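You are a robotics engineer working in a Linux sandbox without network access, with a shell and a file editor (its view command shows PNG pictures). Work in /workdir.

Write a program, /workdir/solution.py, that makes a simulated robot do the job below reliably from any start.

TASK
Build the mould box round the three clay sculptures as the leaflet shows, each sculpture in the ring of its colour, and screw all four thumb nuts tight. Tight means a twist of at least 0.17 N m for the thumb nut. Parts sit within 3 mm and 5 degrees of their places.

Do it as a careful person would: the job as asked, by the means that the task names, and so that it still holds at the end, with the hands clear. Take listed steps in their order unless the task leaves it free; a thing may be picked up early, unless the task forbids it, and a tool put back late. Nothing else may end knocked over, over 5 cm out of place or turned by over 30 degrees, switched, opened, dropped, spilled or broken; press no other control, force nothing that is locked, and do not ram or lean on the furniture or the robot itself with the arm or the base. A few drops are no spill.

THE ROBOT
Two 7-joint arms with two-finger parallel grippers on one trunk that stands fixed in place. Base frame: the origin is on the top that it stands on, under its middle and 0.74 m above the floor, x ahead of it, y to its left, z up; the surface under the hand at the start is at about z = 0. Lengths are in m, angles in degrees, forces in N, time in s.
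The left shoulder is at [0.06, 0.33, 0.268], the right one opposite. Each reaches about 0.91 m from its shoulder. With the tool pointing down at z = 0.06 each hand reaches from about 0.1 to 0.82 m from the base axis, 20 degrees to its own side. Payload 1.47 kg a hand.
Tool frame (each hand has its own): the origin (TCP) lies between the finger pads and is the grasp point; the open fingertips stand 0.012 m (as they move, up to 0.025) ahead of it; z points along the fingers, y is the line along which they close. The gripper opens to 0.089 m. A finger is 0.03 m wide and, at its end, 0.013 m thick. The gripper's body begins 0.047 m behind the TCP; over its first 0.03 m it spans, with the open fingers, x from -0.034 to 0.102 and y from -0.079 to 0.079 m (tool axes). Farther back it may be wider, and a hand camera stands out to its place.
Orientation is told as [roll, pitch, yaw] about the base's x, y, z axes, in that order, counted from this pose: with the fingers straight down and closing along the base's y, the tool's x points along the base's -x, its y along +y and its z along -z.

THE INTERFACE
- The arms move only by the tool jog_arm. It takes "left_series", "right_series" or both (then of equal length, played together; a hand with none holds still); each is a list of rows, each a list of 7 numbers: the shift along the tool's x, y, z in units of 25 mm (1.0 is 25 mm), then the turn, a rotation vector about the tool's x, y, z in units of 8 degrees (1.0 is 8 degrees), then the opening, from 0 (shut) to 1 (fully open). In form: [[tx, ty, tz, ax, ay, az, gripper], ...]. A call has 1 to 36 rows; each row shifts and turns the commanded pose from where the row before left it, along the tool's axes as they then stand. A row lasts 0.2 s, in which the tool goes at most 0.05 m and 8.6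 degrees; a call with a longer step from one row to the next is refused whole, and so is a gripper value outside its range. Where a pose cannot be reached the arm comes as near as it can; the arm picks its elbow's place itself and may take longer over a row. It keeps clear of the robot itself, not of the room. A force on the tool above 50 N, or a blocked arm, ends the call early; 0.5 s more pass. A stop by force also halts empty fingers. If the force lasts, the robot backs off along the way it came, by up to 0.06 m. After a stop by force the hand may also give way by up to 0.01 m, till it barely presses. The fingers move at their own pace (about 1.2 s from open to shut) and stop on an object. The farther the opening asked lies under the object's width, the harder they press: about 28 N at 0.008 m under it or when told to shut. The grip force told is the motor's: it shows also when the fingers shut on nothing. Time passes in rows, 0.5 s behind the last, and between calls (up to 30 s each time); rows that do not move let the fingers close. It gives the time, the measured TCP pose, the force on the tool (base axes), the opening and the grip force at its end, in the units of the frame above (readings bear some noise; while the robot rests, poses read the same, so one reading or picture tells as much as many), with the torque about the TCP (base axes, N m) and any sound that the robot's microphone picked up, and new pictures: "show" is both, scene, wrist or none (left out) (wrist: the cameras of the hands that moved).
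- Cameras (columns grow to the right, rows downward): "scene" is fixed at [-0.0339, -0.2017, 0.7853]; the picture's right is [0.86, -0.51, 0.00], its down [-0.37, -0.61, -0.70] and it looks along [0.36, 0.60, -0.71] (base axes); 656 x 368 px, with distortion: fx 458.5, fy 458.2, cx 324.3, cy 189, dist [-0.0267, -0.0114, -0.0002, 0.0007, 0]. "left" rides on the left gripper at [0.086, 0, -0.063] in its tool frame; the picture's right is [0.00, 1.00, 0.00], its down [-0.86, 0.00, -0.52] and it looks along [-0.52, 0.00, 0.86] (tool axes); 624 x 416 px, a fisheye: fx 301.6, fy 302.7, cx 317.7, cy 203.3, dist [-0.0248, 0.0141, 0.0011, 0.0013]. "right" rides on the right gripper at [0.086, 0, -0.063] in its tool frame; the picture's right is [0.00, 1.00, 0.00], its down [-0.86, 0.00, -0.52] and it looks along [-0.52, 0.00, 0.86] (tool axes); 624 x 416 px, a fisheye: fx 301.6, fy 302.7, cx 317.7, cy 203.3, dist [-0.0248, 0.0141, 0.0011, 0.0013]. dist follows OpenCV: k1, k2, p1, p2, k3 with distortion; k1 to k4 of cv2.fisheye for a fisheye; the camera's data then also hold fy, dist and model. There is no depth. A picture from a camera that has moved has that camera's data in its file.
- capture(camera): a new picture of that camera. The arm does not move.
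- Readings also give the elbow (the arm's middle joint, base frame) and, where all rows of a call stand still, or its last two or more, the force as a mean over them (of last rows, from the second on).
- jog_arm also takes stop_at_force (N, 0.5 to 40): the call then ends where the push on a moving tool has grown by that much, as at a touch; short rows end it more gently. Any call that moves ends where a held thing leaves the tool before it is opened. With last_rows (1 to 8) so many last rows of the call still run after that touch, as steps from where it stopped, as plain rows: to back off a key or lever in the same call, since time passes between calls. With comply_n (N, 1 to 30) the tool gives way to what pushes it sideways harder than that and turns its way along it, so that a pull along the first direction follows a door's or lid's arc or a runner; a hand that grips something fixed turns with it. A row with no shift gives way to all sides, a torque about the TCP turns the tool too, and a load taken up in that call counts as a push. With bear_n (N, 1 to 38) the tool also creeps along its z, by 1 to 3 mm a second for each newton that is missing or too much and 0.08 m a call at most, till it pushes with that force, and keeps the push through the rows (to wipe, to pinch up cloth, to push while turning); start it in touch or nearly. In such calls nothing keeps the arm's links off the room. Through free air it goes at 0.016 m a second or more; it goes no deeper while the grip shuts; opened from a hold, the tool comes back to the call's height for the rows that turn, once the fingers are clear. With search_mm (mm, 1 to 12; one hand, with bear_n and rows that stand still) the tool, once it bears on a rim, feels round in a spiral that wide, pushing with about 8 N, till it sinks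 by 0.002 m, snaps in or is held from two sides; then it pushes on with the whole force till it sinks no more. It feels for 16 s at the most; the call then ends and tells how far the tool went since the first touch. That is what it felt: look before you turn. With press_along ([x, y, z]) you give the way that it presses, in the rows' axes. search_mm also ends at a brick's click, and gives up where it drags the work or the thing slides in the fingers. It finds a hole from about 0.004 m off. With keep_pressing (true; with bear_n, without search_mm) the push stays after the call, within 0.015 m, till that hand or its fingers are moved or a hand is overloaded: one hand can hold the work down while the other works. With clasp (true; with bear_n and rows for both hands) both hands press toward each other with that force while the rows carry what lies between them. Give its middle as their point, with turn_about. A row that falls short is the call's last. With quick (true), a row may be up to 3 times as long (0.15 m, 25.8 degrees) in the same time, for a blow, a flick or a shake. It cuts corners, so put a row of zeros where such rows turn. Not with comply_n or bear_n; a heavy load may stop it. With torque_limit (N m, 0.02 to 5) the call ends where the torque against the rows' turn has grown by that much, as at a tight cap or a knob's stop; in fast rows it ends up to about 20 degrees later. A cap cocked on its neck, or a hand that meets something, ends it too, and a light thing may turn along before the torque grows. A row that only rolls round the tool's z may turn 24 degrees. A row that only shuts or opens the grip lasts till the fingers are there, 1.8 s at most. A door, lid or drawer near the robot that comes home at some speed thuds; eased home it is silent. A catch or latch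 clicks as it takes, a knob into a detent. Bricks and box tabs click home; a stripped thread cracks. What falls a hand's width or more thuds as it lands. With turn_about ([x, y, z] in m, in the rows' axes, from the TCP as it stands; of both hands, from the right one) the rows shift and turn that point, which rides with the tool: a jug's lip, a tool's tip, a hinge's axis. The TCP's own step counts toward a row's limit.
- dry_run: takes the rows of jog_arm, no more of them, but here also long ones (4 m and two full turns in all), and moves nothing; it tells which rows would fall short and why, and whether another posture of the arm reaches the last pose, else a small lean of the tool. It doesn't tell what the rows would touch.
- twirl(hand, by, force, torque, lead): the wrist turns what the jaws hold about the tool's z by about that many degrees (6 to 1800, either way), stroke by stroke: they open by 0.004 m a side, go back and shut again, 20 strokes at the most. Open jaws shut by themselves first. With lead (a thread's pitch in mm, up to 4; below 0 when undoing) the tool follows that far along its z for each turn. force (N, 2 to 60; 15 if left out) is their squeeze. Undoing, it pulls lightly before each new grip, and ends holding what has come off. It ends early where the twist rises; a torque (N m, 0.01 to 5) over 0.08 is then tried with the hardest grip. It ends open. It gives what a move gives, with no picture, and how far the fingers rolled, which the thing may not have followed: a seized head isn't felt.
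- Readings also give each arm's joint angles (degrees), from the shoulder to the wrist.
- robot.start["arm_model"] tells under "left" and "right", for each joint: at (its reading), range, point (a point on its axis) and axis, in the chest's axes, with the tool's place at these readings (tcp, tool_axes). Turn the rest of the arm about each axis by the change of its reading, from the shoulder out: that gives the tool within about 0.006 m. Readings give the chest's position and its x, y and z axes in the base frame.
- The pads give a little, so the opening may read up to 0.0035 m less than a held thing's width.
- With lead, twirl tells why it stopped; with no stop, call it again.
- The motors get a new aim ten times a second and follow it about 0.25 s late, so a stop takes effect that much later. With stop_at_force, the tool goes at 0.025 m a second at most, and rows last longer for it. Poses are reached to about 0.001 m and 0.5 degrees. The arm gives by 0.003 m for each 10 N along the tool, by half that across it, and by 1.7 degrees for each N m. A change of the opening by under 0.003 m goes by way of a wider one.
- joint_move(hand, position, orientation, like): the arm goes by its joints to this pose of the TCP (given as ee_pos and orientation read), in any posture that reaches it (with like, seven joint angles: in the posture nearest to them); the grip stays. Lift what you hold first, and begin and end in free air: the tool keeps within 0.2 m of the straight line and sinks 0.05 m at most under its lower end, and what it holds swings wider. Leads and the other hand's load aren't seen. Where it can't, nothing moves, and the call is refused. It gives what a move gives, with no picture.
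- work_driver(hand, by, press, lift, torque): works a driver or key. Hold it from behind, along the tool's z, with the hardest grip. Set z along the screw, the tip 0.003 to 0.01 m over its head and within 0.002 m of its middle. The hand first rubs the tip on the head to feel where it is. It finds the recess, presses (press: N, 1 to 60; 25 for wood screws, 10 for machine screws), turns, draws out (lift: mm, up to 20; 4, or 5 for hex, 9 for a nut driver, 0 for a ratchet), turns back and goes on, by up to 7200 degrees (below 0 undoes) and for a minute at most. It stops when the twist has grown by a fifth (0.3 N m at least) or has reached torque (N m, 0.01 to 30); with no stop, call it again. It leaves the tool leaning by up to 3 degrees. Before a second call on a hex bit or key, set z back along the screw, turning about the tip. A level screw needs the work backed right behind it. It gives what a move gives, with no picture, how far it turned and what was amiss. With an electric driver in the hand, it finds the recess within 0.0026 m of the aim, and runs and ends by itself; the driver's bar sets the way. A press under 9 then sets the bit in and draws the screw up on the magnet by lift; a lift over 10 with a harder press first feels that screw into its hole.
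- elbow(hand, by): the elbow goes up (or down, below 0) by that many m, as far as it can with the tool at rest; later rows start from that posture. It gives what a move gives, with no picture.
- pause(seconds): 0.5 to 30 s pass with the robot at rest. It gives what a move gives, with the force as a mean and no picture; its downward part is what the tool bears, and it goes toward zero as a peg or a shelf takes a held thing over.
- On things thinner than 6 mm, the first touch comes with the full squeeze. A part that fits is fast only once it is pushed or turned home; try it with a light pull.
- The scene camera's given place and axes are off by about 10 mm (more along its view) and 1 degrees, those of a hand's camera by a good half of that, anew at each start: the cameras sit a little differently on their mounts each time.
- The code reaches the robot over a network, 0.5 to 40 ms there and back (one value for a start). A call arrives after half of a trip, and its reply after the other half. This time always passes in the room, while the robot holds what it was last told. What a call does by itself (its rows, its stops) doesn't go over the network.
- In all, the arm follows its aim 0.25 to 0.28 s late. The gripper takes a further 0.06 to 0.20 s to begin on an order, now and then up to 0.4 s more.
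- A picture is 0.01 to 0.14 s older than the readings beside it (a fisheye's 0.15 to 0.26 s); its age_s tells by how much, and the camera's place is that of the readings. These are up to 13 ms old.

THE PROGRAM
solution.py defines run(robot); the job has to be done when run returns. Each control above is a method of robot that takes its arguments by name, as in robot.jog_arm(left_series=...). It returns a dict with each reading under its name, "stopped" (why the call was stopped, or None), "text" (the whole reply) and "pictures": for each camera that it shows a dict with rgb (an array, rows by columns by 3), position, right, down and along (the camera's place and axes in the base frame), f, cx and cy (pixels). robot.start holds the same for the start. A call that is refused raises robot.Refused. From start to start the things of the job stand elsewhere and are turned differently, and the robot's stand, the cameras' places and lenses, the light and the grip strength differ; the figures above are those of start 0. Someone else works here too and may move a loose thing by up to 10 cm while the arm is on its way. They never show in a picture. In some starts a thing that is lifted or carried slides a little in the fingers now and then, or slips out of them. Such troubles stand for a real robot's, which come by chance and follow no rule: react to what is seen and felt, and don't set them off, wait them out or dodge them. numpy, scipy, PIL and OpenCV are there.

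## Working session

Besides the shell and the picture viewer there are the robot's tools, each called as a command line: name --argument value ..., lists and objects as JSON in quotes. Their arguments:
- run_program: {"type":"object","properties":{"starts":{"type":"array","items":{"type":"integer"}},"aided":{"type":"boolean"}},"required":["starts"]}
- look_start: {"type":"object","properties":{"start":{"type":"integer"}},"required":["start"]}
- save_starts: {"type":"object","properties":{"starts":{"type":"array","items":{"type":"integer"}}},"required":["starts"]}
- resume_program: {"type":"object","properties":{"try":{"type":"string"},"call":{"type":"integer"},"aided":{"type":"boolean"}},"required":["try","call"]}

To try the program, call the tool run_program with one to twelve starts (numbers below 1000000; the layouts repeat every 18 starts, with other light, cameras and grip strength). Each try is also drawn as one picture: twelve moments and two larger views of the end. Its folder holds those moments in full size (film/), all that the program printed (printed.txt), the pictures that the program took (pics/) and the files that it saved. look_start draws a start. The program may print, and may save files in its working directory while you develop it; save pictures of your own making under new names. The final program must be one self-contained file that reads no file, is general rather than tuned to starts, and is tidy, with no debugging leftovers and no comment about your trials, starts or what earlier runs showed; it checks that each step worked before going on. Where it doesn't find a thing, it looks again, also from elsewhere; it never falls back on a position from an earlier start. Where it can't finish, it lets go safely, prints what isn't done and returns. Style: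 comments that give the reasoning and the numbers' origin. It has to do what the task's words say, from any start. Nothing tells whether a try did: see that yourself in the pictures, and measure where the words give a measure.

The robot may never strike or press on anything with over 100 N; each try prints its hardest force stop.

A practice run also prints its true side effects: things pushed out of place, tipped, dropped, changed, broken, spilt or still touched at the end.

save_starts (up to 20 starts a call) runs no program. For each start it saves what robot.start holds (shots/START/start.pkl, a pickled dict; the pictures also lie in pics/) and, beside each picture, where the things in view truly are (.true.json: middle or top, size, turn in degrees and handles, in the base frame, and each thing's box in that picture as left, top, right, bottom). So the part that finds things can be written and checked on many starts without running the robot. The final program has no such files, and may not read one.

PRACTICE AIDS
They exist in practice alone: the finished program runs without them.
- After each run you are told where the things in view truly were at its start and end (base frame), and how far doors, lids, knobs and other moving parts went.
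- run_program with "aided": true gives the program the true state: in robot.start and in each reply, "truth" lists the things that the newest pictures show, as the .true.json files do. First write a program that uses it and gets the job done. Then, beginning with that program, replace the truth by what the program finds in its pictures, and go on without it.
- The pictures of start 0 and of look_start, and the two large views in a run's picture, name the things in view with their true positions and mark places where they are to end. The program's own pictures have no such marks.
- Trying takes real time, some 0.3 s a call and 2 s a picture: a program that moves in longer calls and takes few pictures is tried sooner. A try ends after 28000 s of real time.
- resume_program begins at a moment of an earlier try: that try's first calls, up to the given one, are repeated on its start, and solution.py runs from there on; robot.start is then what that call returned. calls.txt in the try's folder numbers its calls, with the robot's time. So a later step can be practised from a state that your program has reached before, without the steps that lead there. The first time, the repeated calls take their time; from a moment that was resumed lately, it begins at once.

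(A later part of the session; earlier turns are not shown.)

View /workdir/v/a.png

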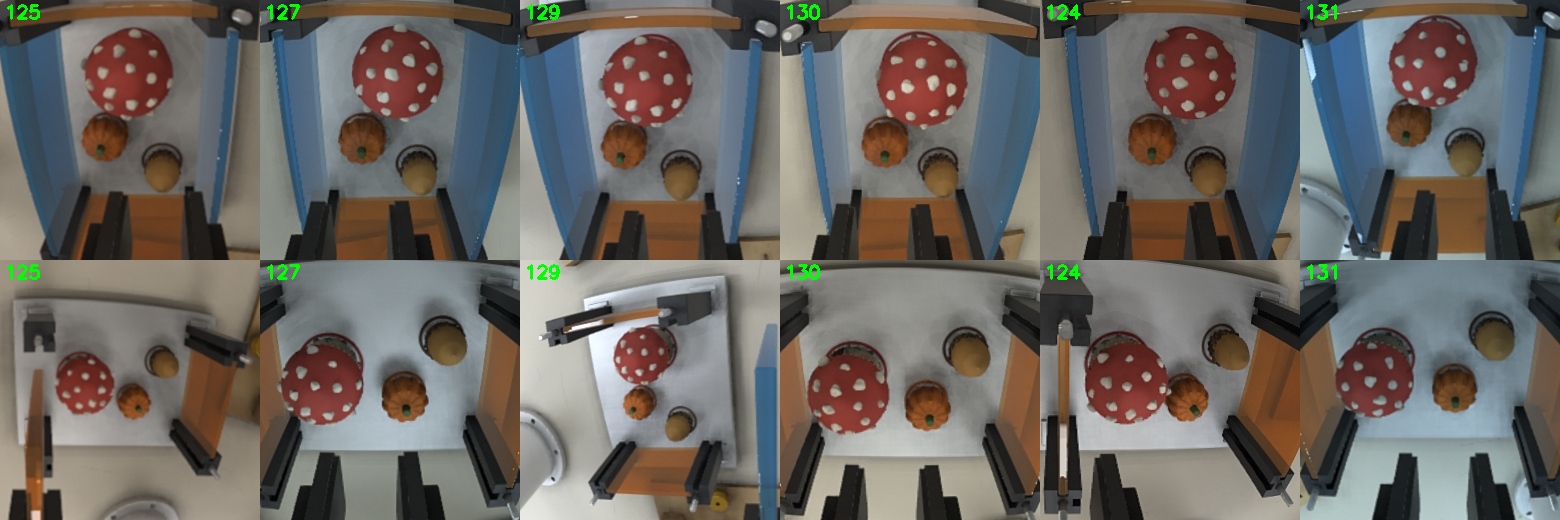

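```bash
cd /workdir/dev; ls; ls ../runs/050_start131/pics | tail -5; ls ../runs | tr '\n' ' '; cat src/b_*.py
```

```text
ba1.py
ba2.py
ba3.py
ba4.py
cal1.pkl
cal2.pkl
cfg.sh
col.py
devlib.py
drops.py
e1.py
e1b.py
e2.py
e3.py
e4.py
e5.py
e6.py
e7.py
ed.py
ev.sh
ev2.sh
ev3.sh
fin.py
fin2.py
geo.py
lib0.py
ln.sh
meas.py
mk.sh
mont.py
mounts.pkl
pf.py
pf2.py
pf3.py
pf4.py
pf5.py
recal.py
res.py
rs.sh
slips.py
slips2.py
sol_040.py
sol_050.py
spy.py
src
src_015
src_020
src_023
src_033
src_034
src_038
src_040
src_050
t1.py
t10.py
t11.py
t12.py
t13.py
t14.py
t15.py
t16.py
t17.py
t18.py
t19.py
t2.py
t20.py
t21.py
t22.py
t23.py
t24.py
t25.py
t26.py
t27.py
t28.py
t29.py
t3.py
t30.py
t31.py
t32.py
t4.py
t5.py
t6.py
t7.py
t8.py
t9.py
vt.py
w.py
w2.py
w3.py
x1.py
x2.py
x3.py
x4.py
x5.py
x6.py
x7.py
x8.py
896_left.png
906_left.json
906_left.png
909_left.json
909_left.png
002_start0 003_start0 004_start3 005_start3 006_start1 008_start1 009_start1 010_start12 010_start14 010_start4 011_start12 012_start4 013_start1 013_start3 014_start3 014_start6 015_start1 015_start3 015_start6 016_start1 016_start13 016_start3 016_start6 017_start0 017_start2 017_start5 018_start0 018_start2 018_start5 019_start0 020_start0 021_start0 021_start5 022_start5 023_start0 024_start0 025_start0 026_start2 027_start8 028_start25 028_start27 028_start35 030_start25 030_start26 031_start61 031_start64 031_start67 032_start61 033_start65 033_start69 033_start70 034_start72 034_start75 035_start70 035_start75 036_start70 036_start75 037_start70 037_start72 037_start75 038_start72 038_start75 039_start90 039_start93 040_start100 040_start101 040_start102 040_start103 040_start104 040_start105 041_start106 041_start107 041_start108 041_start109 041_start110 041_start111 041_start112 041_start113 041_start114 041_start115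 041_start116 041_start117 042_start116 043_start116 043_start117 044_start8 045_start111 045_start113 045_start115 045_start116 046_start110 046_start113 047_start110 047_start113 048_start103 048_start110 048_start113 049_start103 049_start104 049_start113 050_start119 050_start124 050_start125 050_start126 050_start127 050_start128 050_start129 050_start130 050_start131 050_start132 050_start133 050_start134 

# ---------------------------------------------------------------- the gripper

FULL_OPENING = 89.0
DOWN = np.diag([-1.0, 1.0, -1.0])      # tool axes at orientation zero
CAMERA_PLACE = np.array([86.0, 0, -63])
# Boxes in the tool frame, measured from the side with the other hand's camera.
HAND_BODY = [((-27, -52, -150), (27, 52, -45)),         # motor housing
             ((-9, -85, -90), (9, 85, -44)),            # knuckles
             ((-58, -18, -120), (-27, 18, -75))]        # box on its back
HAND_CAMERA = ((27, -16, -125), (108, 16, -58))


def fingertip(opening):
    """How far the fingertips stand ahead of the TCP. They swing on 55 mm links,
    from 12 mm when open to 24.3 mm when shut."""
    return np.sqrt(55 ** 2 - (opening / 2 - 9) ** 2) - 30


def finger_boxes(opening, width=None):
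    """Fingers and their links; with `width`, all they sweep in closing on it."""
    width = opening if width is None else width
    tip, boxes = fingertip(width), []
    for x, outer, z0, z1 in ((15.5, 14, tip - 50, tip), (14, 33, tip - 78, tip - 46)):
        boxes.append(((-x, width / 2, z0), (x, opening / 2 + outer, z1)))
        boxes.append(((-x, -opening / 2 - outer, z0), (x, -width / 2, z1)))
    return boxes


@functools.lru_cache(maxsize=None)
def finger_points(opening, width):
    return np.vstack([box_surface(box, 5) for box in finger_boxes(opening, width)])


HAND_CORNERS = np.vstack([corners(box) for box in HAND_BODY + [HAND_CAMERA]])
HAND_POINTS = np.vstack([box_surface(box, 11) for box in HAND_BODY + [HAND_CAMERA]]
                        + [lathe_surface([(48, -290), (48, -150)], 16)])


# ---------------------------------------------------------------- the kit
# Sizes are the kit's own, measured with the calibrated hand camera. Each part's
# origin is the middle of its underside.

PLATE_TOP = 14.0
ROD_TOP = 114.0
ROD_RADIUS = 2.5
# Each rod with the turn that points its post's two grooves along the walls.
RODS = {(-78, -52): 0, (78, -52): 90, (78, 52): 180, (-78, 52): -90}
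POST_TOP = PLATE_TOP + 80
FRAME_TOP = POST_TOP + 8
PEG_HEIGHT = 10.0
# Ring colour: its middle (where the peg is) and its radius.
RINGS = {"red": ((-38, 2), 23.35), "orange": ((16, -20), 15.33), "brown": ((42, 22), 15.33)}
RING_HEIGHT = 14.2
FUNNEL_HOLE, PIN_HOLE = (52, -26), (-52, 26)
STEM = 20.0                # funnel and pin reach this far below the frame's top
THREAD = 4.5               # height above the frame at which a nut meets the thread
PITCH = 0.8                # M5
SLOT = 15.0                # depth of the rack's slots


class Grasp(typing.NamedTuple):
    tool: np.ndarray           # the hand's pose in the part's frame
    width: float
    opening: float             # the gap that the fingers come with
    cost: float = 0
    dip: float = 0             # how far they may go on, though they brush what the part lies on
    slant: np.ndarray = None   # from `tool` to where they close, if that is to turn the part

    @property
    def entry(self):
        return self.tool if self.slant is None else self.tool @ self.slant


def pinches(middles, axes, width, reaches, play, cost=0.0, dip=0.0):
    """Grasps that close along `axes` on a part `width` thick at `middles`, from
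    every side, with the fingertips going `reaches` past that point. The first
    reach is the firmest; `play` is the gap left beside each finger."""
    grasps = []
    for middle, y, (rank, reach), angle in itertools.product(
            middles, axes, enumerate(reaches), np.arange(0, 360, 7.5)):
        z = turn(angle * y) @ (X if abs(y[2]) > 0.5 else -Z)
        tool = pose(middle + (reach - fingertip(width)) * z, axes=np.c_[np.cross(y, z), y, z])
        grasps.append(Grasp(tool, width, min(width + 2 * play, FULL_OPENING), cost + rank, dip))
    return grasps


def round_pinches(height, width, reaches, play=8, cost=0.0):
    return pinches([(0, 0, height)], circle(1, 0, 24), width, reaches, play, cost)


def side_grip(middle, y, z, width):
    """A grasp that comes along z and closes along y, for the level right hand."""
    tool = pose(middle + (12 - fingertip(width)) * z, axes=np.c_[np.cross(y, z), y, z])
    return Grasp(tool, width, width + 20)


def half_turn(axis, height):
    """The pose that turns a part over about a level axis at this height."""
    return pose((0, 0, 2 * height), axes=turn(180 * unit(axis)))


def edge(points, way, eye):
    """Points of an edge running along `way`, and the direction across it."""
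    return points, unit(np.cross(way, points - eye))


def rim(at, radius, z, eye, n):
    return edge(circle(radius, z, n, at), np.cross(Z, circle(1, 0, n)), eye)


class Kind:
    """A sort of thing. `body` is the convex hull of what shows in its colour,
    a little inset for bevelled edges; `surface` is all of it, and `blocks` are
    boxes that hide what lies behind it."""

    same = [np.eye(4)]         # turns that leave it just as it was
    alike = [np.eye(4)]        # turns that leave only its outline as it was
    period = 360               # turn about its own z after which the outline repeats
    tilts = {}
    side_grip, flop = None, 90     # how the right hand takes it, and the roll that rights it when fallen

    def __init__(self, name, colour, body, surface, grasps=(), blocks=None):
        self.name, self.colour, self.body, self.surface = name, colour, body, surface
        self.grasps = grasps
        self.blocks = blocks or [(surface.min(0), surface.max(0))]
        self.middle = (body.min(0) + body.max(0)) / 2
        self.size = norm(np.ptp(surface, axis=0))

    def grasps_at(self, T):
        """The grasps for a part that stands or lies at T."""
        return self.grasps

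    def rough_grasps_at(self, T):
        """Further ones, good only for moving it aside."""
        return []

    def outline(self, eye, spacing):
        return silhouette(self.body, eye, spacing)

    def features(self, eye, spacing):
        """What a picture from `eye` should show, as (cue, points, across)."""
        return [(self.colour, *self.outline(eye, spacing))]


class RoundKind(Kind):
    """`profile` is the main part, as (radius, height); it shows the kind's colour
    between the heights `coloured`. `foot` and `stalk` are narrower parts at its ends.
    `tilts` has each tilt at which it comes to rest on a flat, and from how much
    further over it settles back there."""

    same = [pose(yaw=yaw) for yaw in range(0, 360, 15)]
    period = 0

    def __init__(self, name, colour, profile, grasps, tilts, coloured=(-1, 99), foot=(), stalk=(), bore=0):
        self.shape = np.array([*foot, *profile, *stalk])
        super().__init__(name, colour, lathe(profile), lathe_surface(self.shape), grasps)
        self.tilts, self.coloured, self.bore = tilts, coloured, bore
        self.ends = [(cue, lathe(end)) for cue, end in (("step", foot), ("stalk", stalk)) if end]

    def rough_grasps_at(self, T):
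        """Pinches from any side. Those with a corner of the pads let the hand
        lean further over a low part."""
        points, grasps = apply(T, self.surface), []
        middle = points.mean(0)
        depth = np.clip(middle[2] - points[:, 2].min() - 3, 3, 10)
        for y in circle(1, 0, 48):
            along = (points - middle) @ y
            centre = middle + (along.min() + along.max()) / 2 * y
            grasps += pinches([centre], [y], round(np.ptp(along)), [depth, 2], 5, 3)
        return [grasp._replace(tool=inverse(T) @ grasp.tool @ pose(x * X), cost=grasp.cost + abs(x) / 2)
                for grasp in grasps for x in (0, -9, 9)]

    def features(self, eye, spacing):
        on, out = self.outline(eye, spacing)
        plain = (on[:, 2] < self.coloured[0]) | (on[:, 2] > self.coloured[1])
        found = [(self.colour, on[~plain], out[~plain]), ("step", on[plain], out[plain])]
        # The stalk's colour blurs away when it is under four pixels (1.3 spacings) wide.
        found += [(cue, *silhouette(end, eye, spacing)) for cue, end in self.ends if cue != "stalk" or spacing < 3.8]
        for z, side in zip(self.shape[[0, -1], 1], (-1, 1)):
            if self.bore and side * unit(eye - z * Z)[2] > 0.5:
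                found.append(("step", *rim((0, 0), self.bore, z, eye, 12)))
        shown = [self.shows(points, eye) for _, points, _ in found]
        return [(cue, points[these], out[these]) for (cue, points, out), these in zip(found, shown)]

    def shows(self, points, eye):
        """Which of its own points the part does not hide."""
        rays = points[:, None] + unit(eye - points)[:, None] * np.arange(2, self.size, 2)[:, None]
        radius = np.interp(rays[..., 2], self.shape[:, 1], self.shape[:, 0], 0, 0)
        return (norm(rays[..., :2]) > radius - 0.5).all(1)


class PostKind(Kind):
    """A post has a groove, 5.4 wide and 5 deep, in its +x and its +y face."""

    same = [np.eye(4), half_turn(X + Y, 40)]
    alike = [pose(yaw=yaw) for yaw in (0, 90, 180, 270)]
    period = 90
    side_grip = side_grip((0, 0, 9), Y, X, 22)

    def __init__(self):
        box, axes = ((-11, -11, 0), (11, 11, 80)), [X, Y, -X, -Y]
        grasps = (pinches([(0, 0, 64)], axes, 22, [14, 8, 3], 7)
                  + pinches([(0, 0, z) for z in (48, 32, 16)], axes, 22, [8, 3], 7, 3))
        super().__init__("corner post", "dark", corners(box, (0.2, 0.2, 0.35)), box_surface(box), grasps)

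    def features(self, eye, spacing):
        found = super().features(eye, spacing)
        ends = [z for z, faces in ((0, eye[2] < -20), (80, eye[2] > 100)) if faces]
        for out, side in ((X, Y), (Y, X)):
            lips = [11 * out + s * side for s in (-2.7, 2.7)]
            if unit(eye - self.middle - 11 * out) @ out > 0.35:
                points = np.array([lip + z * Z for lip in lips for z in range(8, 80, 8)])
                found.append(("step", *edge(points, Z, eye)))
            for z in ends:
                flanks = np.array([lip - depth * out + z * Z for lip in lips for depth in (1.5, 2.5, 3.5)])
                floor = np.array([6 * out + s * side + z * Z for s in (-1.5, 0, 1.5)])
                found += [("step", *edge(flanks, out, eye)), ("step", *edge(floor, side, eye))]
        return found


class WallKind(Kind):
    """Walls are pinched by their faces; one that lies flat, across its edges."""

    same = [np.eye(4), pose(yaw=180), half_turn(X, 40), half_turn(Y, 40)]
    period = 180

    def __init__(self, name, colour, length):
        box, faces, end = ((-length / 2, -2.5, 0), (length / 2, 2.5, 80)), [Y, -Y], length / 2 - 14
        grasps = pinches([(0, 0, 70)], faces, 5, [12], 8)
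        grasps += pinches([(x, 0, z) for x in (-24, 24) for z in (70, 10)] + [(0, 0, 10)], faces, 5, [12], 8, 3)
        grasps += pinches([(x, 0, z) for x in (-end, end) for z in (66, 14)], faces, 5, [10], 8, 6)
        # On the rack's top, a wall stands out only 15 mm above those in the slots.
        grasps += pinches([(x, 0, 75) for x in (-24, 0, 24)], faces, 5, [5], 8, 7)
        # The rounded fingertips ride up over an edge unless they have all of its 5 mm.
        # Held far from its middle, it swings down and out of them.
        for x in (0, -end / 2, end / 2, -end, end):
            grasps += pinches([(x, 0, 40)], [Z, -Z], 80, [-0.5], 8, 8 + (x / 18) ** 2, dip=3.3)
        super().__init__(name, colour, corners(box, (0.6, 0.08, 0.2)), box_surface(box), grasps)
        self.side_grip = side_grip((10 - length / 2, 0, 40), Y, X, 5)
        # All that it may fill in the rack, where it tips by 4 degrees when leant on.
        self.sway = Kind(name, colour, *[box_surface(np.add(box, [(-3, -7, 0), (3, 7, 3)]))] * 2)

    def grasps_at(self, T):
        """There is seldom room to lean the hand as far as a leaning wall, so
        that is also pinched with the pads more upright, and righted by them."""
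        lean = 90 - min(angle_between(T[:3, 1], Z), angle_between(T[:3, 1], -Z))
        if not 10 < lean < 75:
            return self.grasps
        up, pivot = T[:3, 1] * np.sign(T[2, 1]), (fingertip(5) - 11) * Z
        grasps = list(self.grasps)
        for grasp, angle in itertools.product(self.grasps, (min(lean, 50), lean / 2)):
            axes = T[:3, :3] @ grasp.tool[:3, :3]
            if grasp.width == 5 and axes[2, 2] < 0:
                # The hand keeps to the open side; the finger behind the wall clears its top by 4 mm.
                spin, slope = turn(angle * unit(np.cross(Z, up)) @ axes), np.tan(np.radians(angle))
                aside = (1 + 4 * slope) * np.sign(up @ axes[:, 1]) * Y
                grasps.append(grasp._replace(opening=15 + 28 * slope, cost=grasp.cost + angle / 8,
                                             slant=pose(pivot + spin @ (aside - pivot), axes=spin)))
        return grasps


class FrameKind(Kind):
    """The clamp frame also shows the edges of its window and of its holes."""

    alike = [np.eye(4), pose(yaw=180)]
    period = 180
    side_grip, flop = side_grip((0, -52, 4), Z, Y, 8), 180
    WINDOW = np.array([(-66, -40), (-66, 14), (-40, 14), (-40, 40),
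                       (66, 40), (66, -14), (38, -14), (38, -40)], float)
    HOLES = {FUNNEL_HOLE: 6.0, PIN_HOLE: 3.5, **{rod: 3.3 for rod in RODS}}

    def __init__(self):
        bars = [((-90, -64, 0), (90, -40, 8)), ((-90, 40, 0), (90, 64, 8)),
                ((-90, -40, 0), (-66, 40, 8)), ((66, -40, 0), (90, 40, 8)),
                ((-66, 14, 0), (-40, 40, 8)), ((38, -40, 0), (66, -14, 8))]
        grasps = pinches([(0, 52, 4), (0, -52, 4)], [Y, -Y], 24, [6, 2], 9)
        grasps += pinches([(78, 13, 4), (-78, -13, 4)], [X, -X], 24, [6, 2], 9, 5)
        super().__init__("clamp frame", "pink", corners(((-90, -64, 0), (90, 64, 8))),
                         np.vstack([box_surface(bar) for bar in bars]), grasps, bars)

    def outline(self, eye, spacing):
        outer, outer_out = silhouette(self.body, eye, spacing)
        on, way = along_loop(np.c_[self.WINDOW, np.zeros(8)], spacing)
        out = np.cross(way, Z)
        # A window side that faces the eye ends at its far edge, others at the near one.
        on[:, 2] = 8 * ((np.sum(out * (eye - on), axis=1) > 0) != (eye[2] > 4))
        return np.vstack([outer, on]), np.vstack([outer_out, out])

    def features(self, eye, spacing):
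        return super().features(eye, spacing) + [
            ("step", *rim(at, radius, 8 * (eye[2] > 4), eye, 8 if at in RODS else 32))
            for at, radius in self.HOLES.items()]


class BaseKind(Kind):
    """The base shows its plate's upper edge, the rods and the rings."""

    alike = [np.eye(4), pose(yaw=180)]
    period = 180
    EDGE = np.array([(-1, -1, 0), (1, -1, 0), (1, 1, 0), (-1, 1, 0)]) * (103, 76.85, 0)

    def __init__(self):
        plate = ((-103, -77, 0), (103, 77, PLATE_TOP))
        rods = [((x - 2.5, y - 2.5, PLATE_TOP), (x + 2.5, y + 2.5, ROD_TOP)) for x, y in RODS]
        pegs = [((x - 3, y - 3, PLATE_TOP), (x + 3, y + 3, PLATE_TOP + PEG_HEIGHT))
                for (x, y), _ in RINGS.values()]
        super().__init__("base", "steel", corners(plate),
                         np.vstack([box_surface(box) for box in [plate] + rods + pegs]), blocks=[plate])

    def outline(self, eye, spacing):
        on, way = along_loop(self.EDGE, spacing)
        out = np.cross(way, Z)
        # The edge is chamfered, so it shows lower on the sides that face away.
        on[:, 2] = PLATE_TOP - np.where(np.sum(out * (eye - on), axis=1) > 0, 0.25, 1.2)
        return on, out

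    def features(self, eye, spacing):
        on, out = self.outline(eye, spacing)
        rods = np.array([(x, y, z) for x, y in RODS for z in np.arange(ROD_TOP - 2, 25, -4)])
        return ([("step", *edge(on, np.cross(Z, out), eye)), ("rod", *edge(rods, Z, eye))]
                + [("ring", *rim(at, radius, RING_HEIGHT, eye, 32)) for at, radius in RINGS.values()])


class StandKind(Kind):
    """A wooden stand. It is found by the parts that it `holds`, as (kind, pose),
    and followed by the far edges of its first box."""

    def __init__(self, name, boxes, holds):
        surface = np.vstack([box_surface(box) for box in boxes])
        super().__init__(name, None, surface, surface, blocks=boxes)
        self.holds = holds

    def features(self, eye, spacing):
        top = corners(self.blocks[0])[[1, 5, 7, 3]]
        on, way = along_loop(top, spacing)
        far = np.sum(np.cross(way, Z) * (eye - on), axis=1) < 0
        return [("step", *edge(on[far], way[far], eye))]


BASE, FRAME, POST = BaseKind(), FrameKind(), PostKind()
SHORT_WALL = WallKind("short wall", "amber", 91)
LONG_WALL = WallKind("long wall", "blue", 143)
ACORN = RoundKind("acorn", "tan",
                  [(10.5, 0.5), (13.2, 4.5), (13.8, 11), (13.1, 17), (12.4, 22), (10.5, 27), (8.4, 31.2),
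                   (4.4, 35), (0.5, 37.7)], round_pinches(12, 27.5, [9, 6, 3]), {0: 15, 97: 30}, coloured=(15, 99))
PUMPKIN = RoundKind("pumpkin", "orange",
                    [(9.5, 0.4), (13.4, 4), (15.9, 8), (16.7, 14), (15.1, 20), (11.4, 24), (8, 25.2)],
                    round_pinches(14, 33.5, [10, 7, 4]), {0: 24, 90: 15, 136: 0}, stalk=[(2.6, 26.2), (2.5, 33)])
COTTAGE = RoundKind("cottage", "red", [(26.1, 31.4), (25.7, 36), (24.1, 42), (19, 48), (9, 55)],
                    round_pinches(33, 51, [13, 8]), {0: 24, 80: 20, 180: 0},
                    foot=[(20, 0), (20.5, 8), (19, 20), (16, 31)])
NUT = RoundKind("thumb nut", "yellow", [(11.8, 4.7), (12, 6), (12, 12.6), (11.5, 14)],
                round_pinches(9.5, 24.5, [7.5, 4.5, 2], 7) + round_pinches(6.5, 24.5, [2.5], 7, 4),
                {0: 30, 42: 15, 90: 15, 180: 0}, foot=[(6.5, 0), (6.5, 4.6)], bore=2.4)
FUNNEL = RoundKind("funnel", "yellow", [(7.9, 18.8), (13, 31), (17.8, 41.2), (18.2, 48), (18.4, 54.1)],
                   round_pinches(50, 39, [11, 6]) + round_pinches(5, 10.6, [4], 8, 6),
                   {76: 30, 180: 0}, foot=[(5.3, 0), (5.3, 18.7)])
PIN = RoundKind("depth pin", "green", [(6.8, 20), (7.7, 21.5), (7.8, 36), (6.2, 38.1)],
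                round_pinches(29, 16, [8, 4, 1]), {90: 30, 180: 0}, coloured=(0, 37),
                foot=[(2, 0), (2.9, 1.2), (2.9, 19.9)])

TRAY = StandKind("tray",
                 [((-100, -90, 0), (100, 90, 8)), ((-50, -80, 8), (-20, -50, 30)), ((32, -78, 8), (58, -52, 30))],
                 [(POST, pose((x, 65, 8))) for x in (-78, -26, 26, 78)]
                 + [(NUT, pose((x, 2, 8))) for x in (-84, -27, 30, 87)]
                 + [(FUNNEL, pose((-34.5, -64.5, 12))), (PIN, pose((45.5, -64.5, 12)))])
RACK = StandKind("rack", [((-84.8, -78.2, 0), (84.8, 78.2, 20))],
                 [(kind, pose((0, y, 5))) for kind, y in
                  ((SHORT_WALL, -63), (SHORT_WALL, -21), (LONG_WALL, 21), (LONG_WALL, 63))])
TRESTLE = StandKind("trestle", [((-34, -66, 0), (-22, 66, 14)), ((22, -66, 0), (34, 66, 14))],
                    [(FRAME, pose((0, 0, 14)))])
# The robot's own: one under each shoulder and one under the scene camera.
COLUMN = Kind("column", None, *[lathe_surface([(72, 340)], 1.5)] * 2, blocks=[((-60, -60, 0), (60, 60, 340))])
```

```bash
cd /workdir/dev; cat src/g_*.py | head -420
```

```text
# ---------------------------------------------------------------- the job

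SEATED = 2.0               # mm that a part may seem to be above its seat
SLIDE = 20.0               # mm that a part may slide down in the fingers unseen
OVER_LOOSE = 105.0         # no loose thing is this high, not even a wall on the rack's top
TIGHT = 0.25               # N m; 0.17 is asked, and the reading is good to 0.03
NUT_WIDTH, NUT_OPENING = 24.5, 36.0
ROOM_TO_ROLL = 145.0       # nearer to its column, the upright hand cannot roll by half a turn
MOST_GOES = 16             # at one part
FAIR = 24                  # the cost of a transfer up to which no new grip is worth it

Plan = collections.namedtuple("Plan", "cost grasp seat")


class Lost(Exception):
    """The job cannot be finished."""


class HemmedIn(Setback):
    """There is no room to grip a part where it lies."""


class Job:
    """The left arm does the work, as the kit lies on its side of the table."""

    def __init__(self, robot):
        self.robot, readings = robot, dict(robot.start)
        self.hand, self.idle = Hand(robot, "left", readings), Hand(robot, "right", readings)
        self.scene = Scene([self.hand.shoulder, self.idle.shoulder, (0, 0)], self.hand.wrist)
        self.hand.backdrop = self.scene.backdrop
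        self.blocked = []          # tool poses that did not work for the part in hand
        self.shoved = []           # ways in which it has been shoved
        self.passing = False       # whether the right hand holds that part

    # ------------------------------------------------------------ looking

    def look_at(self, point, height, twist):
        """A picture from `height` above the table with the point well clear
        of the fingers, or None if the arm cannot get there."""
        hand, floor = self.hand, self.scene.floor()
        T = hand.upright((point[0], point[1], height + CAMERA_PLACE[2]), twist)
        T = shifted(T, (0.3 * height - CAMERA_PLACE[0]) * T[:3, 0])
        if not hand.can_follow(hand.way(hand.aim, T, floor, coarse=4)):
            return None
        hand.asked = FULL_OPENING
        hand.go(hand.way(hand.aim, T, floor), still=4)
        return hand.look()

    def overview(self, sweep):
        """Pictures of the whole working area from high up. Further sweeps have
        the hand turned other ways, and take in the sides too."""
        hand, twist = self.hand, (-180, -100, -260)[sweep]
        stations = [(380, 55), (380, 5), (380, -45)]
        if sweep:
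            stations = [(260, 100), *stations, (200 * sweep + 80, -70)]
        hand.unwind()
        views = [self.look_at(hand.shoulder + turn(azimuth * Z) @ (radius, 0, 0), 340, twist)
                 for radius, azimuth in stations[::1 if hand.polar(hand.aim)[1] > 5 else -1]]
        return [view for view in views if view]

    def look_round(self, point, offset=0):
        """Close pictures of a point from four sides."""
        twists = np.add((-60, -140, -220, -300), offset)[::1 if self.hand.twist > -180 else -1]
        views = [self.look_at(point, self.scene.floor() + 90, twist) for twist in twists]
        return [view for view in views if view]

    def stow(self):
        """Takes the right hand high up to its own side, out of the way."""
        idle = self.idle
        idle.unwind()
        with contextlib.suppress(Setback):
            idle.go(idle.way(idle.aim, idle.from_polar(np.array([330, -45, 350, -90, 0, 0, 0])), 180))

    def prepare(self):
        """Calibrates the camera and finds the kit."""
        self.stow()
        views = []
        for sweep in range(3):
            views += self.overview(sweep)
            # Uncalibrated pictures disagree by some pixels, so one is fitted at a time.
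            found = best_of(fit([view], alone(BASE), T @ A, (), (10, 10, 10, 1, 1, 5), (12, 8, 4, 2))
                            for T in Table(views).search(alone(BASE), 3) for A in BASE.alike for view in views)
            if found.support < 0.6:
                continue
            views += self.look_round(found.pose[:3, 3])
            self.hand.mount, found = calibrate(views, pose(found.pose[:3, 3] * (1, 1, 0), yaw_of(found.pose)))
            if found.support >= 0.6:
                self.scene.base.put(found.pose)
                self.scene.survey(views)
                return
        raise Lost("the base was not found")

    def locate(self, views, part, seats):
        """Finds the part on its stand, in one of the seats, or lying anyhow.
        Returns the seat if it is in one."""
        scene = self.scene
        scene.survey(views)
        if part.known and part.carrier in (scene.tray, scene.rack, scene.trestle) and scene.refit(views, part):
            return None
        part.lose()
        for seat in (seats + scene.holders(part))[::len(part.kind.same)]:
            if self.confirm(views, part, seat):
                return seat
        scene.hunt(views, part)
        return None

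    def look_again(self, part, seats, attempt):
        """Sees what has moved and where the part is, from afar and then from
        close by. Returns the seat that it is in, if any."""
        views, studied = [], []
        for sweep in range(3):
            views += self.overview(sweep)
            for _ in range(3):
                seat, point = self.locate(views, part, seats), part.whereabouts
                if point is None or any(norm(point - other) < 60 for other in studied):
                    break
                views += self.look_round(point, (0, 25, -25)[attempt % 3])
                studied.append(point)
            if part.known:
                return seat
        return None

    def look_twice(self, poses, load=np.zeros((0, 3))):
        """Pictures from poses side by side, which together show depth."""
        hand, floor, views = self.hand, self.scene.floor(), []
        for T in poses:
            # A load goes at half speed, as whatever falls from a fast hand rolls far.
            way = hand.way(hand.aim, T, floor + SLIDE, load, 0.5) if len(load) else hand.way(hand.aim, T, floor)
            if hand.can_follow(way):
                hand.go(way, still=3)
                views.append(hand.look())
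        if not views:
            raise Setback("the arm cannot get to where it would look")
        return views

    def check_carrier(self, views, seat, hiders):
        if seat.carrier and self.scene.refit(views, seat.carrier, hiders) is False and seat.carrier.kind.colour:
            raise Setback(f"the {seat.carrier.kind.name} is not where it was")

    def confirm(self, views, part, seat, within=2.5):
        """Whether the pictures show the part in its seat."""
        kind, home, others = part.kind, place_of(seat), self.scene.others(part)
        spread = within * np.array([0.4, 0.4, 1, 1, 1, 1])
        # Only a nut can be lower than its seat; for the rest that is an error of the fit.
        found = best_of(fit(views, alone(kind), shifted(home, -depth * Z), others, spread, (8, 5, 3, 2))
                        for depth in ((0, THREAD) if kind is NUT else (0,)))
        off = apply(found.pose, kind.middle) - apply(home, kind.middle)
        sunk = np.clip(off[2], -THREAD, 0)
        if found.points < 20 or found.support < 0.35 or norm(off - sunk * Z) > within:
            return False
        part.put(shifted(home, off * (1, 1, 0) + sunk * Z * (kind is NUT)), seat.carrier)
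        return True

    def inspect(self, part, seat, within):
        """Looks whether the part that was just let go sits in the seat."""
        views = self.look_twice([self.hand.aim, self.hand.aside(self.hand.aim)])
        part.lose()
        self.check_carrier(views, seat, [(part.kind, place_of(seat))])
        if not self.confirm(views, part, seat, within):
            raise Setback(f"the {part.kind.name} is not seen to sit as it should")

    # ------------------------------------------------------------ planning

    def plan(self, part, grasps, seats, room, worst=np.inf, helps=lambda seat: True):
        """The easiest grasp that takes the part to one of the seats and that
        the arm can follow all the way, or None."""
        hand, start, floor = self.hand, place_of(part), self.scene.floor()
        refused, judged = [], {}
        for cost, grasp, seat in transfers(hand, room, part.kind, grasps, start, seats):
            if cost > worst or len(refused) > 14 or len(judged) > 100:
                break
            pick, place = start @ grasp.entry, place_of(seat) @ grasp.tool
            if any(np.abs(T[:3, :3] - bad[:3, :3]).max() < 0.2 and norm(T[:3, 3] - bad[:3, 3]) < 20
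                   for T in (pick, place) for bad in refused + self.blocked):
                continue
            if (seat.lead is None and clashes(place, grasp, offered(), part.kind.side_grip)
                    or self.passing and clashes(pick, grasp, self.idle.pose, part.kind.side_grip)):
                continue
            rest = seat.settled or seat
            if id(rest) not in judged:
                judged[id(rest)] = helps(rest)
            if not judged[id(rest)]:
                continue
            load = apply(inverse(grasp.tool), part.kind.surface[::7])
            there, on = hand.way(hand.aim, pick, floor, coarse=4), hand.way(pick, place, floor, load, coarse=4)
            if hand.can_follow(there + on):
                return Plan(cost, grasp, seat)
            refused.append(place if hand.can_follow(there) else pick)
        return None

    def effort(self, kind, start, seats, room):
        """The cost of the easiest transfer, without asking the arm."""
        return next(transfers(self.hand, room, kind, kind.grasps_at(start), start, seats), [np.inf])[0]

    def choose(self, part, seats):
        """A plan straight to a seat if there is a fair one, else by way of a rest."""
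        kind, start, room = part.kind, place_of(part), self.scene.room(part)

        def leads_to(goals, worst):
            def helps(rest):
                T = place_of(rest)
                elsewhere = norm(apply(T, kind.body) - apply(start, kind.body)).mean() > 15
                return elsewhere and self.effort(kind, T, goals, room) < worst
            return helps

        seats, grasps = seats + air_seats(kind, start), kind.grasps_at(start)
        plan = self.plan(part, grasps, seats, room, FAIR)
        if plan:
            return plan
        spots = self.scene.free_spots(part, room)
        rests, samples = self.scene.rests(part, spots), self.scene.rests(part, spots[::4])
        plan = (self.plan(part, grasps, rests[0], room, 1.5 * FAIR, leads_to(seats, FAIR))
                or self.plan(part, grasps, seats, room, 1.5 * FAIR))
        for stage, places in enumerate(rests):
            plan = plan or self.plan(part, grasps, places, room, 2 * FAIR,
                                     leads_to(sum(samples[:stage], seats), 2 * FAIR))
        # Hemmed in, it is first moved into the open as it lies, by whatever grip there is.
        aside = table_seats(kind, start, [spot for spot in spots if norm(spot - start[:3, 3] * (1, 1, 0)) > 50])
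        onward = sum(samples, seats)
        plan = (plan or self.plan(part, grasps + kind.rough_grasps_at(start), aside, room, np.inf,
                                  leads_to(onward, 1.8 * FAIR))
                or self.plan(part, grasps, sum(rests, seats), room, np.inf, leads_to(onward, np.inf)))
        if not plan:
            self.blocked.clear()
            raise HemmedIn(f"no way was found to grip the {kind.name}")
        return plan

    # ------------------------------------------------------------ handling

    def hover(self, part, grasp):
        """Brings the open hand over the part. Returns whether it is still there."""
        hand, scene = self.hand, self.scene
        height = max(OVER_LOOSE, apply(place_of(part), part.kind.surface)[:, 2].max() + 10)
        hand.asked = grasp.opening
        hand.go(hand.way(hand.aim, raised(place_of(part) @ grasp.entry, height), scene.floor()), still=4)
        planned = place_of(part)[:3, 3]
        return scene.refit([hand.look()], part) is not False and norm(place_of(part)[:3, 3] - planned) < 6

    def pick(self, part, grasp):
        """Grips the part below the hand. Returns its pose in the tool frame."""
        hand, pick = self.hand, place_of(part) @ grasp.entry @ pose(grasp.dip * Z)
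        if hand.line_up(shifted(pick, run_up(pick)), within=0.9):
            hand.settle(pick)
        if hand.pose[2, 3] - pick[2, 3] > 2:
            raise Setback(f"the fingers touched something above the {part.kind.name}")
        hand.set_grip(0)
        planned = inverse(grasp.tool)
        held = squared(inverse(hand.pose) @ place_of(part) @ grasp.entry @ planned, planned)
        if grasp.slant is not None:
            # The part can only swing into line once its foot is off the ground.
            hand.feel(shifted(hand.aim, 25 * Z), force=2 * TOUCH, step=4, still=3)
        if not hand.holds(grasp):
            raise Setback(f"the grip on the {part.kind.name} is {hand.opening:.0f} mm wide")
        return held

    def carry(self, part, held, seat):
        """Takes the part over the seat and looks how it has slid in the fingers
        and where exactly the seat is. Returns the part's pose in the tool frame."""
        hand, kind = self.hand, part.kind
        load = apply(held, kind.surface[::7])
        over = raised(place_of(seat) @ inverse(held), self.scene.floor() + SLIDE, load)
        views = self.look_twice([hand.aside(over), over], load)
        if hand.opening < 2:
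            raise Setback("the held thing left the tool")
        self.check_carrier(views, seat, [(kind, view.tool @ held) for view in views])
        found = fit_held(views[-1], kind, hand.pose @ held, self.scene.others(part))
        return inverse(hand.pose) @ found.pose if found.support > 0.35 else held

    def insert(self, part, held, seat, search):
        """Lowers the held part into its seat, feeling up to `search` mm round
        for it. Returns whether it went home."""
        hand, middle = self.hand, part.kind.middle

        def gap():
            return apply(hand.pose @ held, middle)[2] - apply(place_of(seat), middle)[2]

        def push(force):
            """Each stop relieves the side force, so pushing again may gain more."""
            before = np.inf
            while SEATED < gap() < before - 2:
                before = gap()
                hand.feel(shifted(hand.aim, -(before + 2) * Z), force=force, still=2)
            return gap() <= SEATED

        above = shifted(place_of(seat) @ inverse(held), (seat.lead + 3) * Z)
        if hand.line_up(above, held[:3, 3]):
            # A hard knock on the rim would swing the part in the fingers, so this goes slowly.
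            hand.feel(shifted(above, -8 * Z), force=4, step=1.2)
        if gap() < seat.lead - 3 and push(TOUCH):
            return True
        if search and SEATED < gap() < seat.lead + 4:
            hand.follow([hand.aim], still=2, bear_n=6, search_mm=search, press_along=(-hand.aim[2, :3]).tolist())
            if gap() < seat.lead - 3 and push(TOUCH):
                return True
        # Most of the way in, only the part's height in the fingers may be in doubt.
        if gap() < max(seat.lead / 3, 4):
            push(2 * TOUCH)
            return True
        return False

    def deliver(self, part, held, seat, grasp):
        """Carries the held part to a seat and puts it in, trying afresh if need be."""
        hand, depth = self.hand, STEM
        # Feeling about may swing a round part in the fingers, so that is tried by sight first.
        for search in (2.5 if part.kind.period else 0, 2.5, 4, 4):
            if hand.feel(shifted(hand.aim, depth * Z), force=2 * TOUCH, still=0):
                raise Setback(f"the {part.kind.name} is stuck")
            held = self.carry(part, held, seat)
            place = place_of(seat) @ inverse(held)
            if (norm(turn_vector((held @ grasp.tool)[:3, :3])) > 8
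                    and np.isinf(hand.strain(place) + self.scene.room(part).tightness(place, grasp))):
                raise Setback(f"the {part.kind.name} has swung in the fingers")
            if self.insert(part, held, seat, search):
                part.put(place_of(seat), seat.carrier)
                return
            depth = max(place_of(seat)[2, 3] + seat.lead - (hand.pose @ held)[2, 3], 0) + 5
        raise Setback(f"the {part.kind.name} does not go into its place")

    def withdraw(self, opening):
        """Lets go and rises clear of everything."""
        hand = self.hand
        hand.set_grip(opening)
        off = straight(hand.aim, shifted(hand.aim, 20 * Z), 10)
        clear = max(raised(hand.aim, self.scene.floor()), off[-1], key=lambda T: T[2, 3])
        hand.follow(off + straight(off[-1], clear))

    def put_back(self, part, held, origin, grasp):
        """Returns a part that is still held to where it came from or to a holder,
        or else sets it down in the open, or else where the hand is."""
        hand, scene = self.hand, self.scene
        room = scene.room(part)

        def easiest(seats):
            places = [place_of(seat) @ inverse(held) for seat in seats]
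            efforts = [hand.strain(place) + room.tightness(place, grasp) for place in places]
            return [seats[i] for i in np.argsort(efforts)[:1] if np.isfinite(efforts[i])]

        aside = table_seats(part.kind, hand_pose((0, 0, 0), 0) @ held, scene.free_spots(part, room))
        for seat in easiest([origin] + scene.holders(part)) + easiest(aside) + [None]:
            part.last_seen = apply(hand.pose @ held, part.kind.middle)
            if not hand.holds(grasp):
                return
            if seat is None:
                hand.follow(straight(hand.aim, shifted(hand.aim, -hand.aim[2, 3] * Z), 10), stop_at_force=3)
                return
            with contextlib.suppress(Setback):
                return self.deliver(part, held, seat, grasp._replace(tool=inverse(held)))

    def pass_over(self, part, held, air, grasp):
        """Has the right hand take the part in mid-air and roll it upright."""
        hand, idle, kind = self.hand, self.idle, part.kind
        held = self.carry(part, held, air)
        hand.go(straight(hand.aim, place_of(air) @ inverse(held)))
        idle.asked = kind.side_grip.opening
        idle.go(idle.way(idle.aim, offered(back=100), 180) + straight(offered(back=100), offered(back=45)))
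        if idle.feel(offered(), force=4, still=2) or idle.set_grip(0) or not idle.holds(kind.side_grip):
            raise Setback(f"the right hand did not get hold of the {kind.name}")
        held = squared(inverse(idle.pose) @ hand.pose @ held, inverse(offered()) @ place_of(air))
        self.passing = True
        hand.set_grip(grasp.opening)
        hand.go(straight(hand.aim, shifted(hand.aim, 30 * Z), 10) + straight(
            shifted(hand.aim, 30 * Z), shifted(hand.aim, (kind.size / 2 + 30) * Z)))
        idle.go([offered(roll) for roll in range(6, kind.flop + 1, 6)], still=3)
        part.put(min((idle.pose @ held @ A for A in kind.same), key=tilt_of))

    def take_back(self, part, seats):
        """Grips the part in the right hand from above. Returns the plan for it
        and the part's pose in the tool frame."""
        for _ in range(3):
            if not self.idle.holds(part.kind.side_grip):
                break
            plan = self.choose(part, seats)
            try:
                self.hover(part, plan.grasp)
                held = self.pick(part, plan.grasp)
                self.passing = False
                return plan, held
            except Setback:
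                self.blocked.append(place_of(part) @ plan.grasp.entry)
                self.withdraw(plan.grasp.opening)
        raise Setback(f"the {part.kind.name} could not be taken back from the right hand")

    def dismiss(self, part):
        """Opens the right hand and stows it; a part that it alone holds is set down first."""
        idle, level = self.idle, self.idle.aim
        if self.passing and idle.holds(part.kind.side_grip):
            idle.feel(shifted(level, -level[2, 3] * Z), force=3)
        self.passing = False
        idle.set_grip(part.kind.side_grip.opening)
        if angle_between(level[:3, 2], Y) < 10:
            back = level @ pose(-100 * Z)
            idle.go(straight(idle.aim, level, 15) + straight(level, back, 15) + straight(back, offered(90, 100)))
        self.stow()

    def transfer(self, part, seats):
        """Takes the part to a seat or, failing that, to a rest. Returns which."""
        hand, held = self.hand, None
        hand.unwind()
        _, grasp, seat = self.choose(part, seats)
        tried = place_of(part) @ grasp.entry
        try:
            if not self.hover(part, grasp):
                raise Setback(f"the {part.kind.name} is not where it was")
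            origin = Seat(part.carrier, part.offset, STEM if part.carrier else 0)
            held = self.pick(part, grasp)
            tried = place_of(seat) @ grasp.tool
            part.lose()
            if seat.lead is None:
                try:
                    self.pass_over(part, held, seat, grasp)
                    (_, grasp, seat), held = self.take_back(part, seats)
                    tried = place_of(seat) @ grasp.tool
                finally:
                    part.lose()
                    self.dismiss(part)
            self.deliver(part, held, seat, grasp)
        except Setback:
            # A slip says nothing against the pose; anything else does.
```

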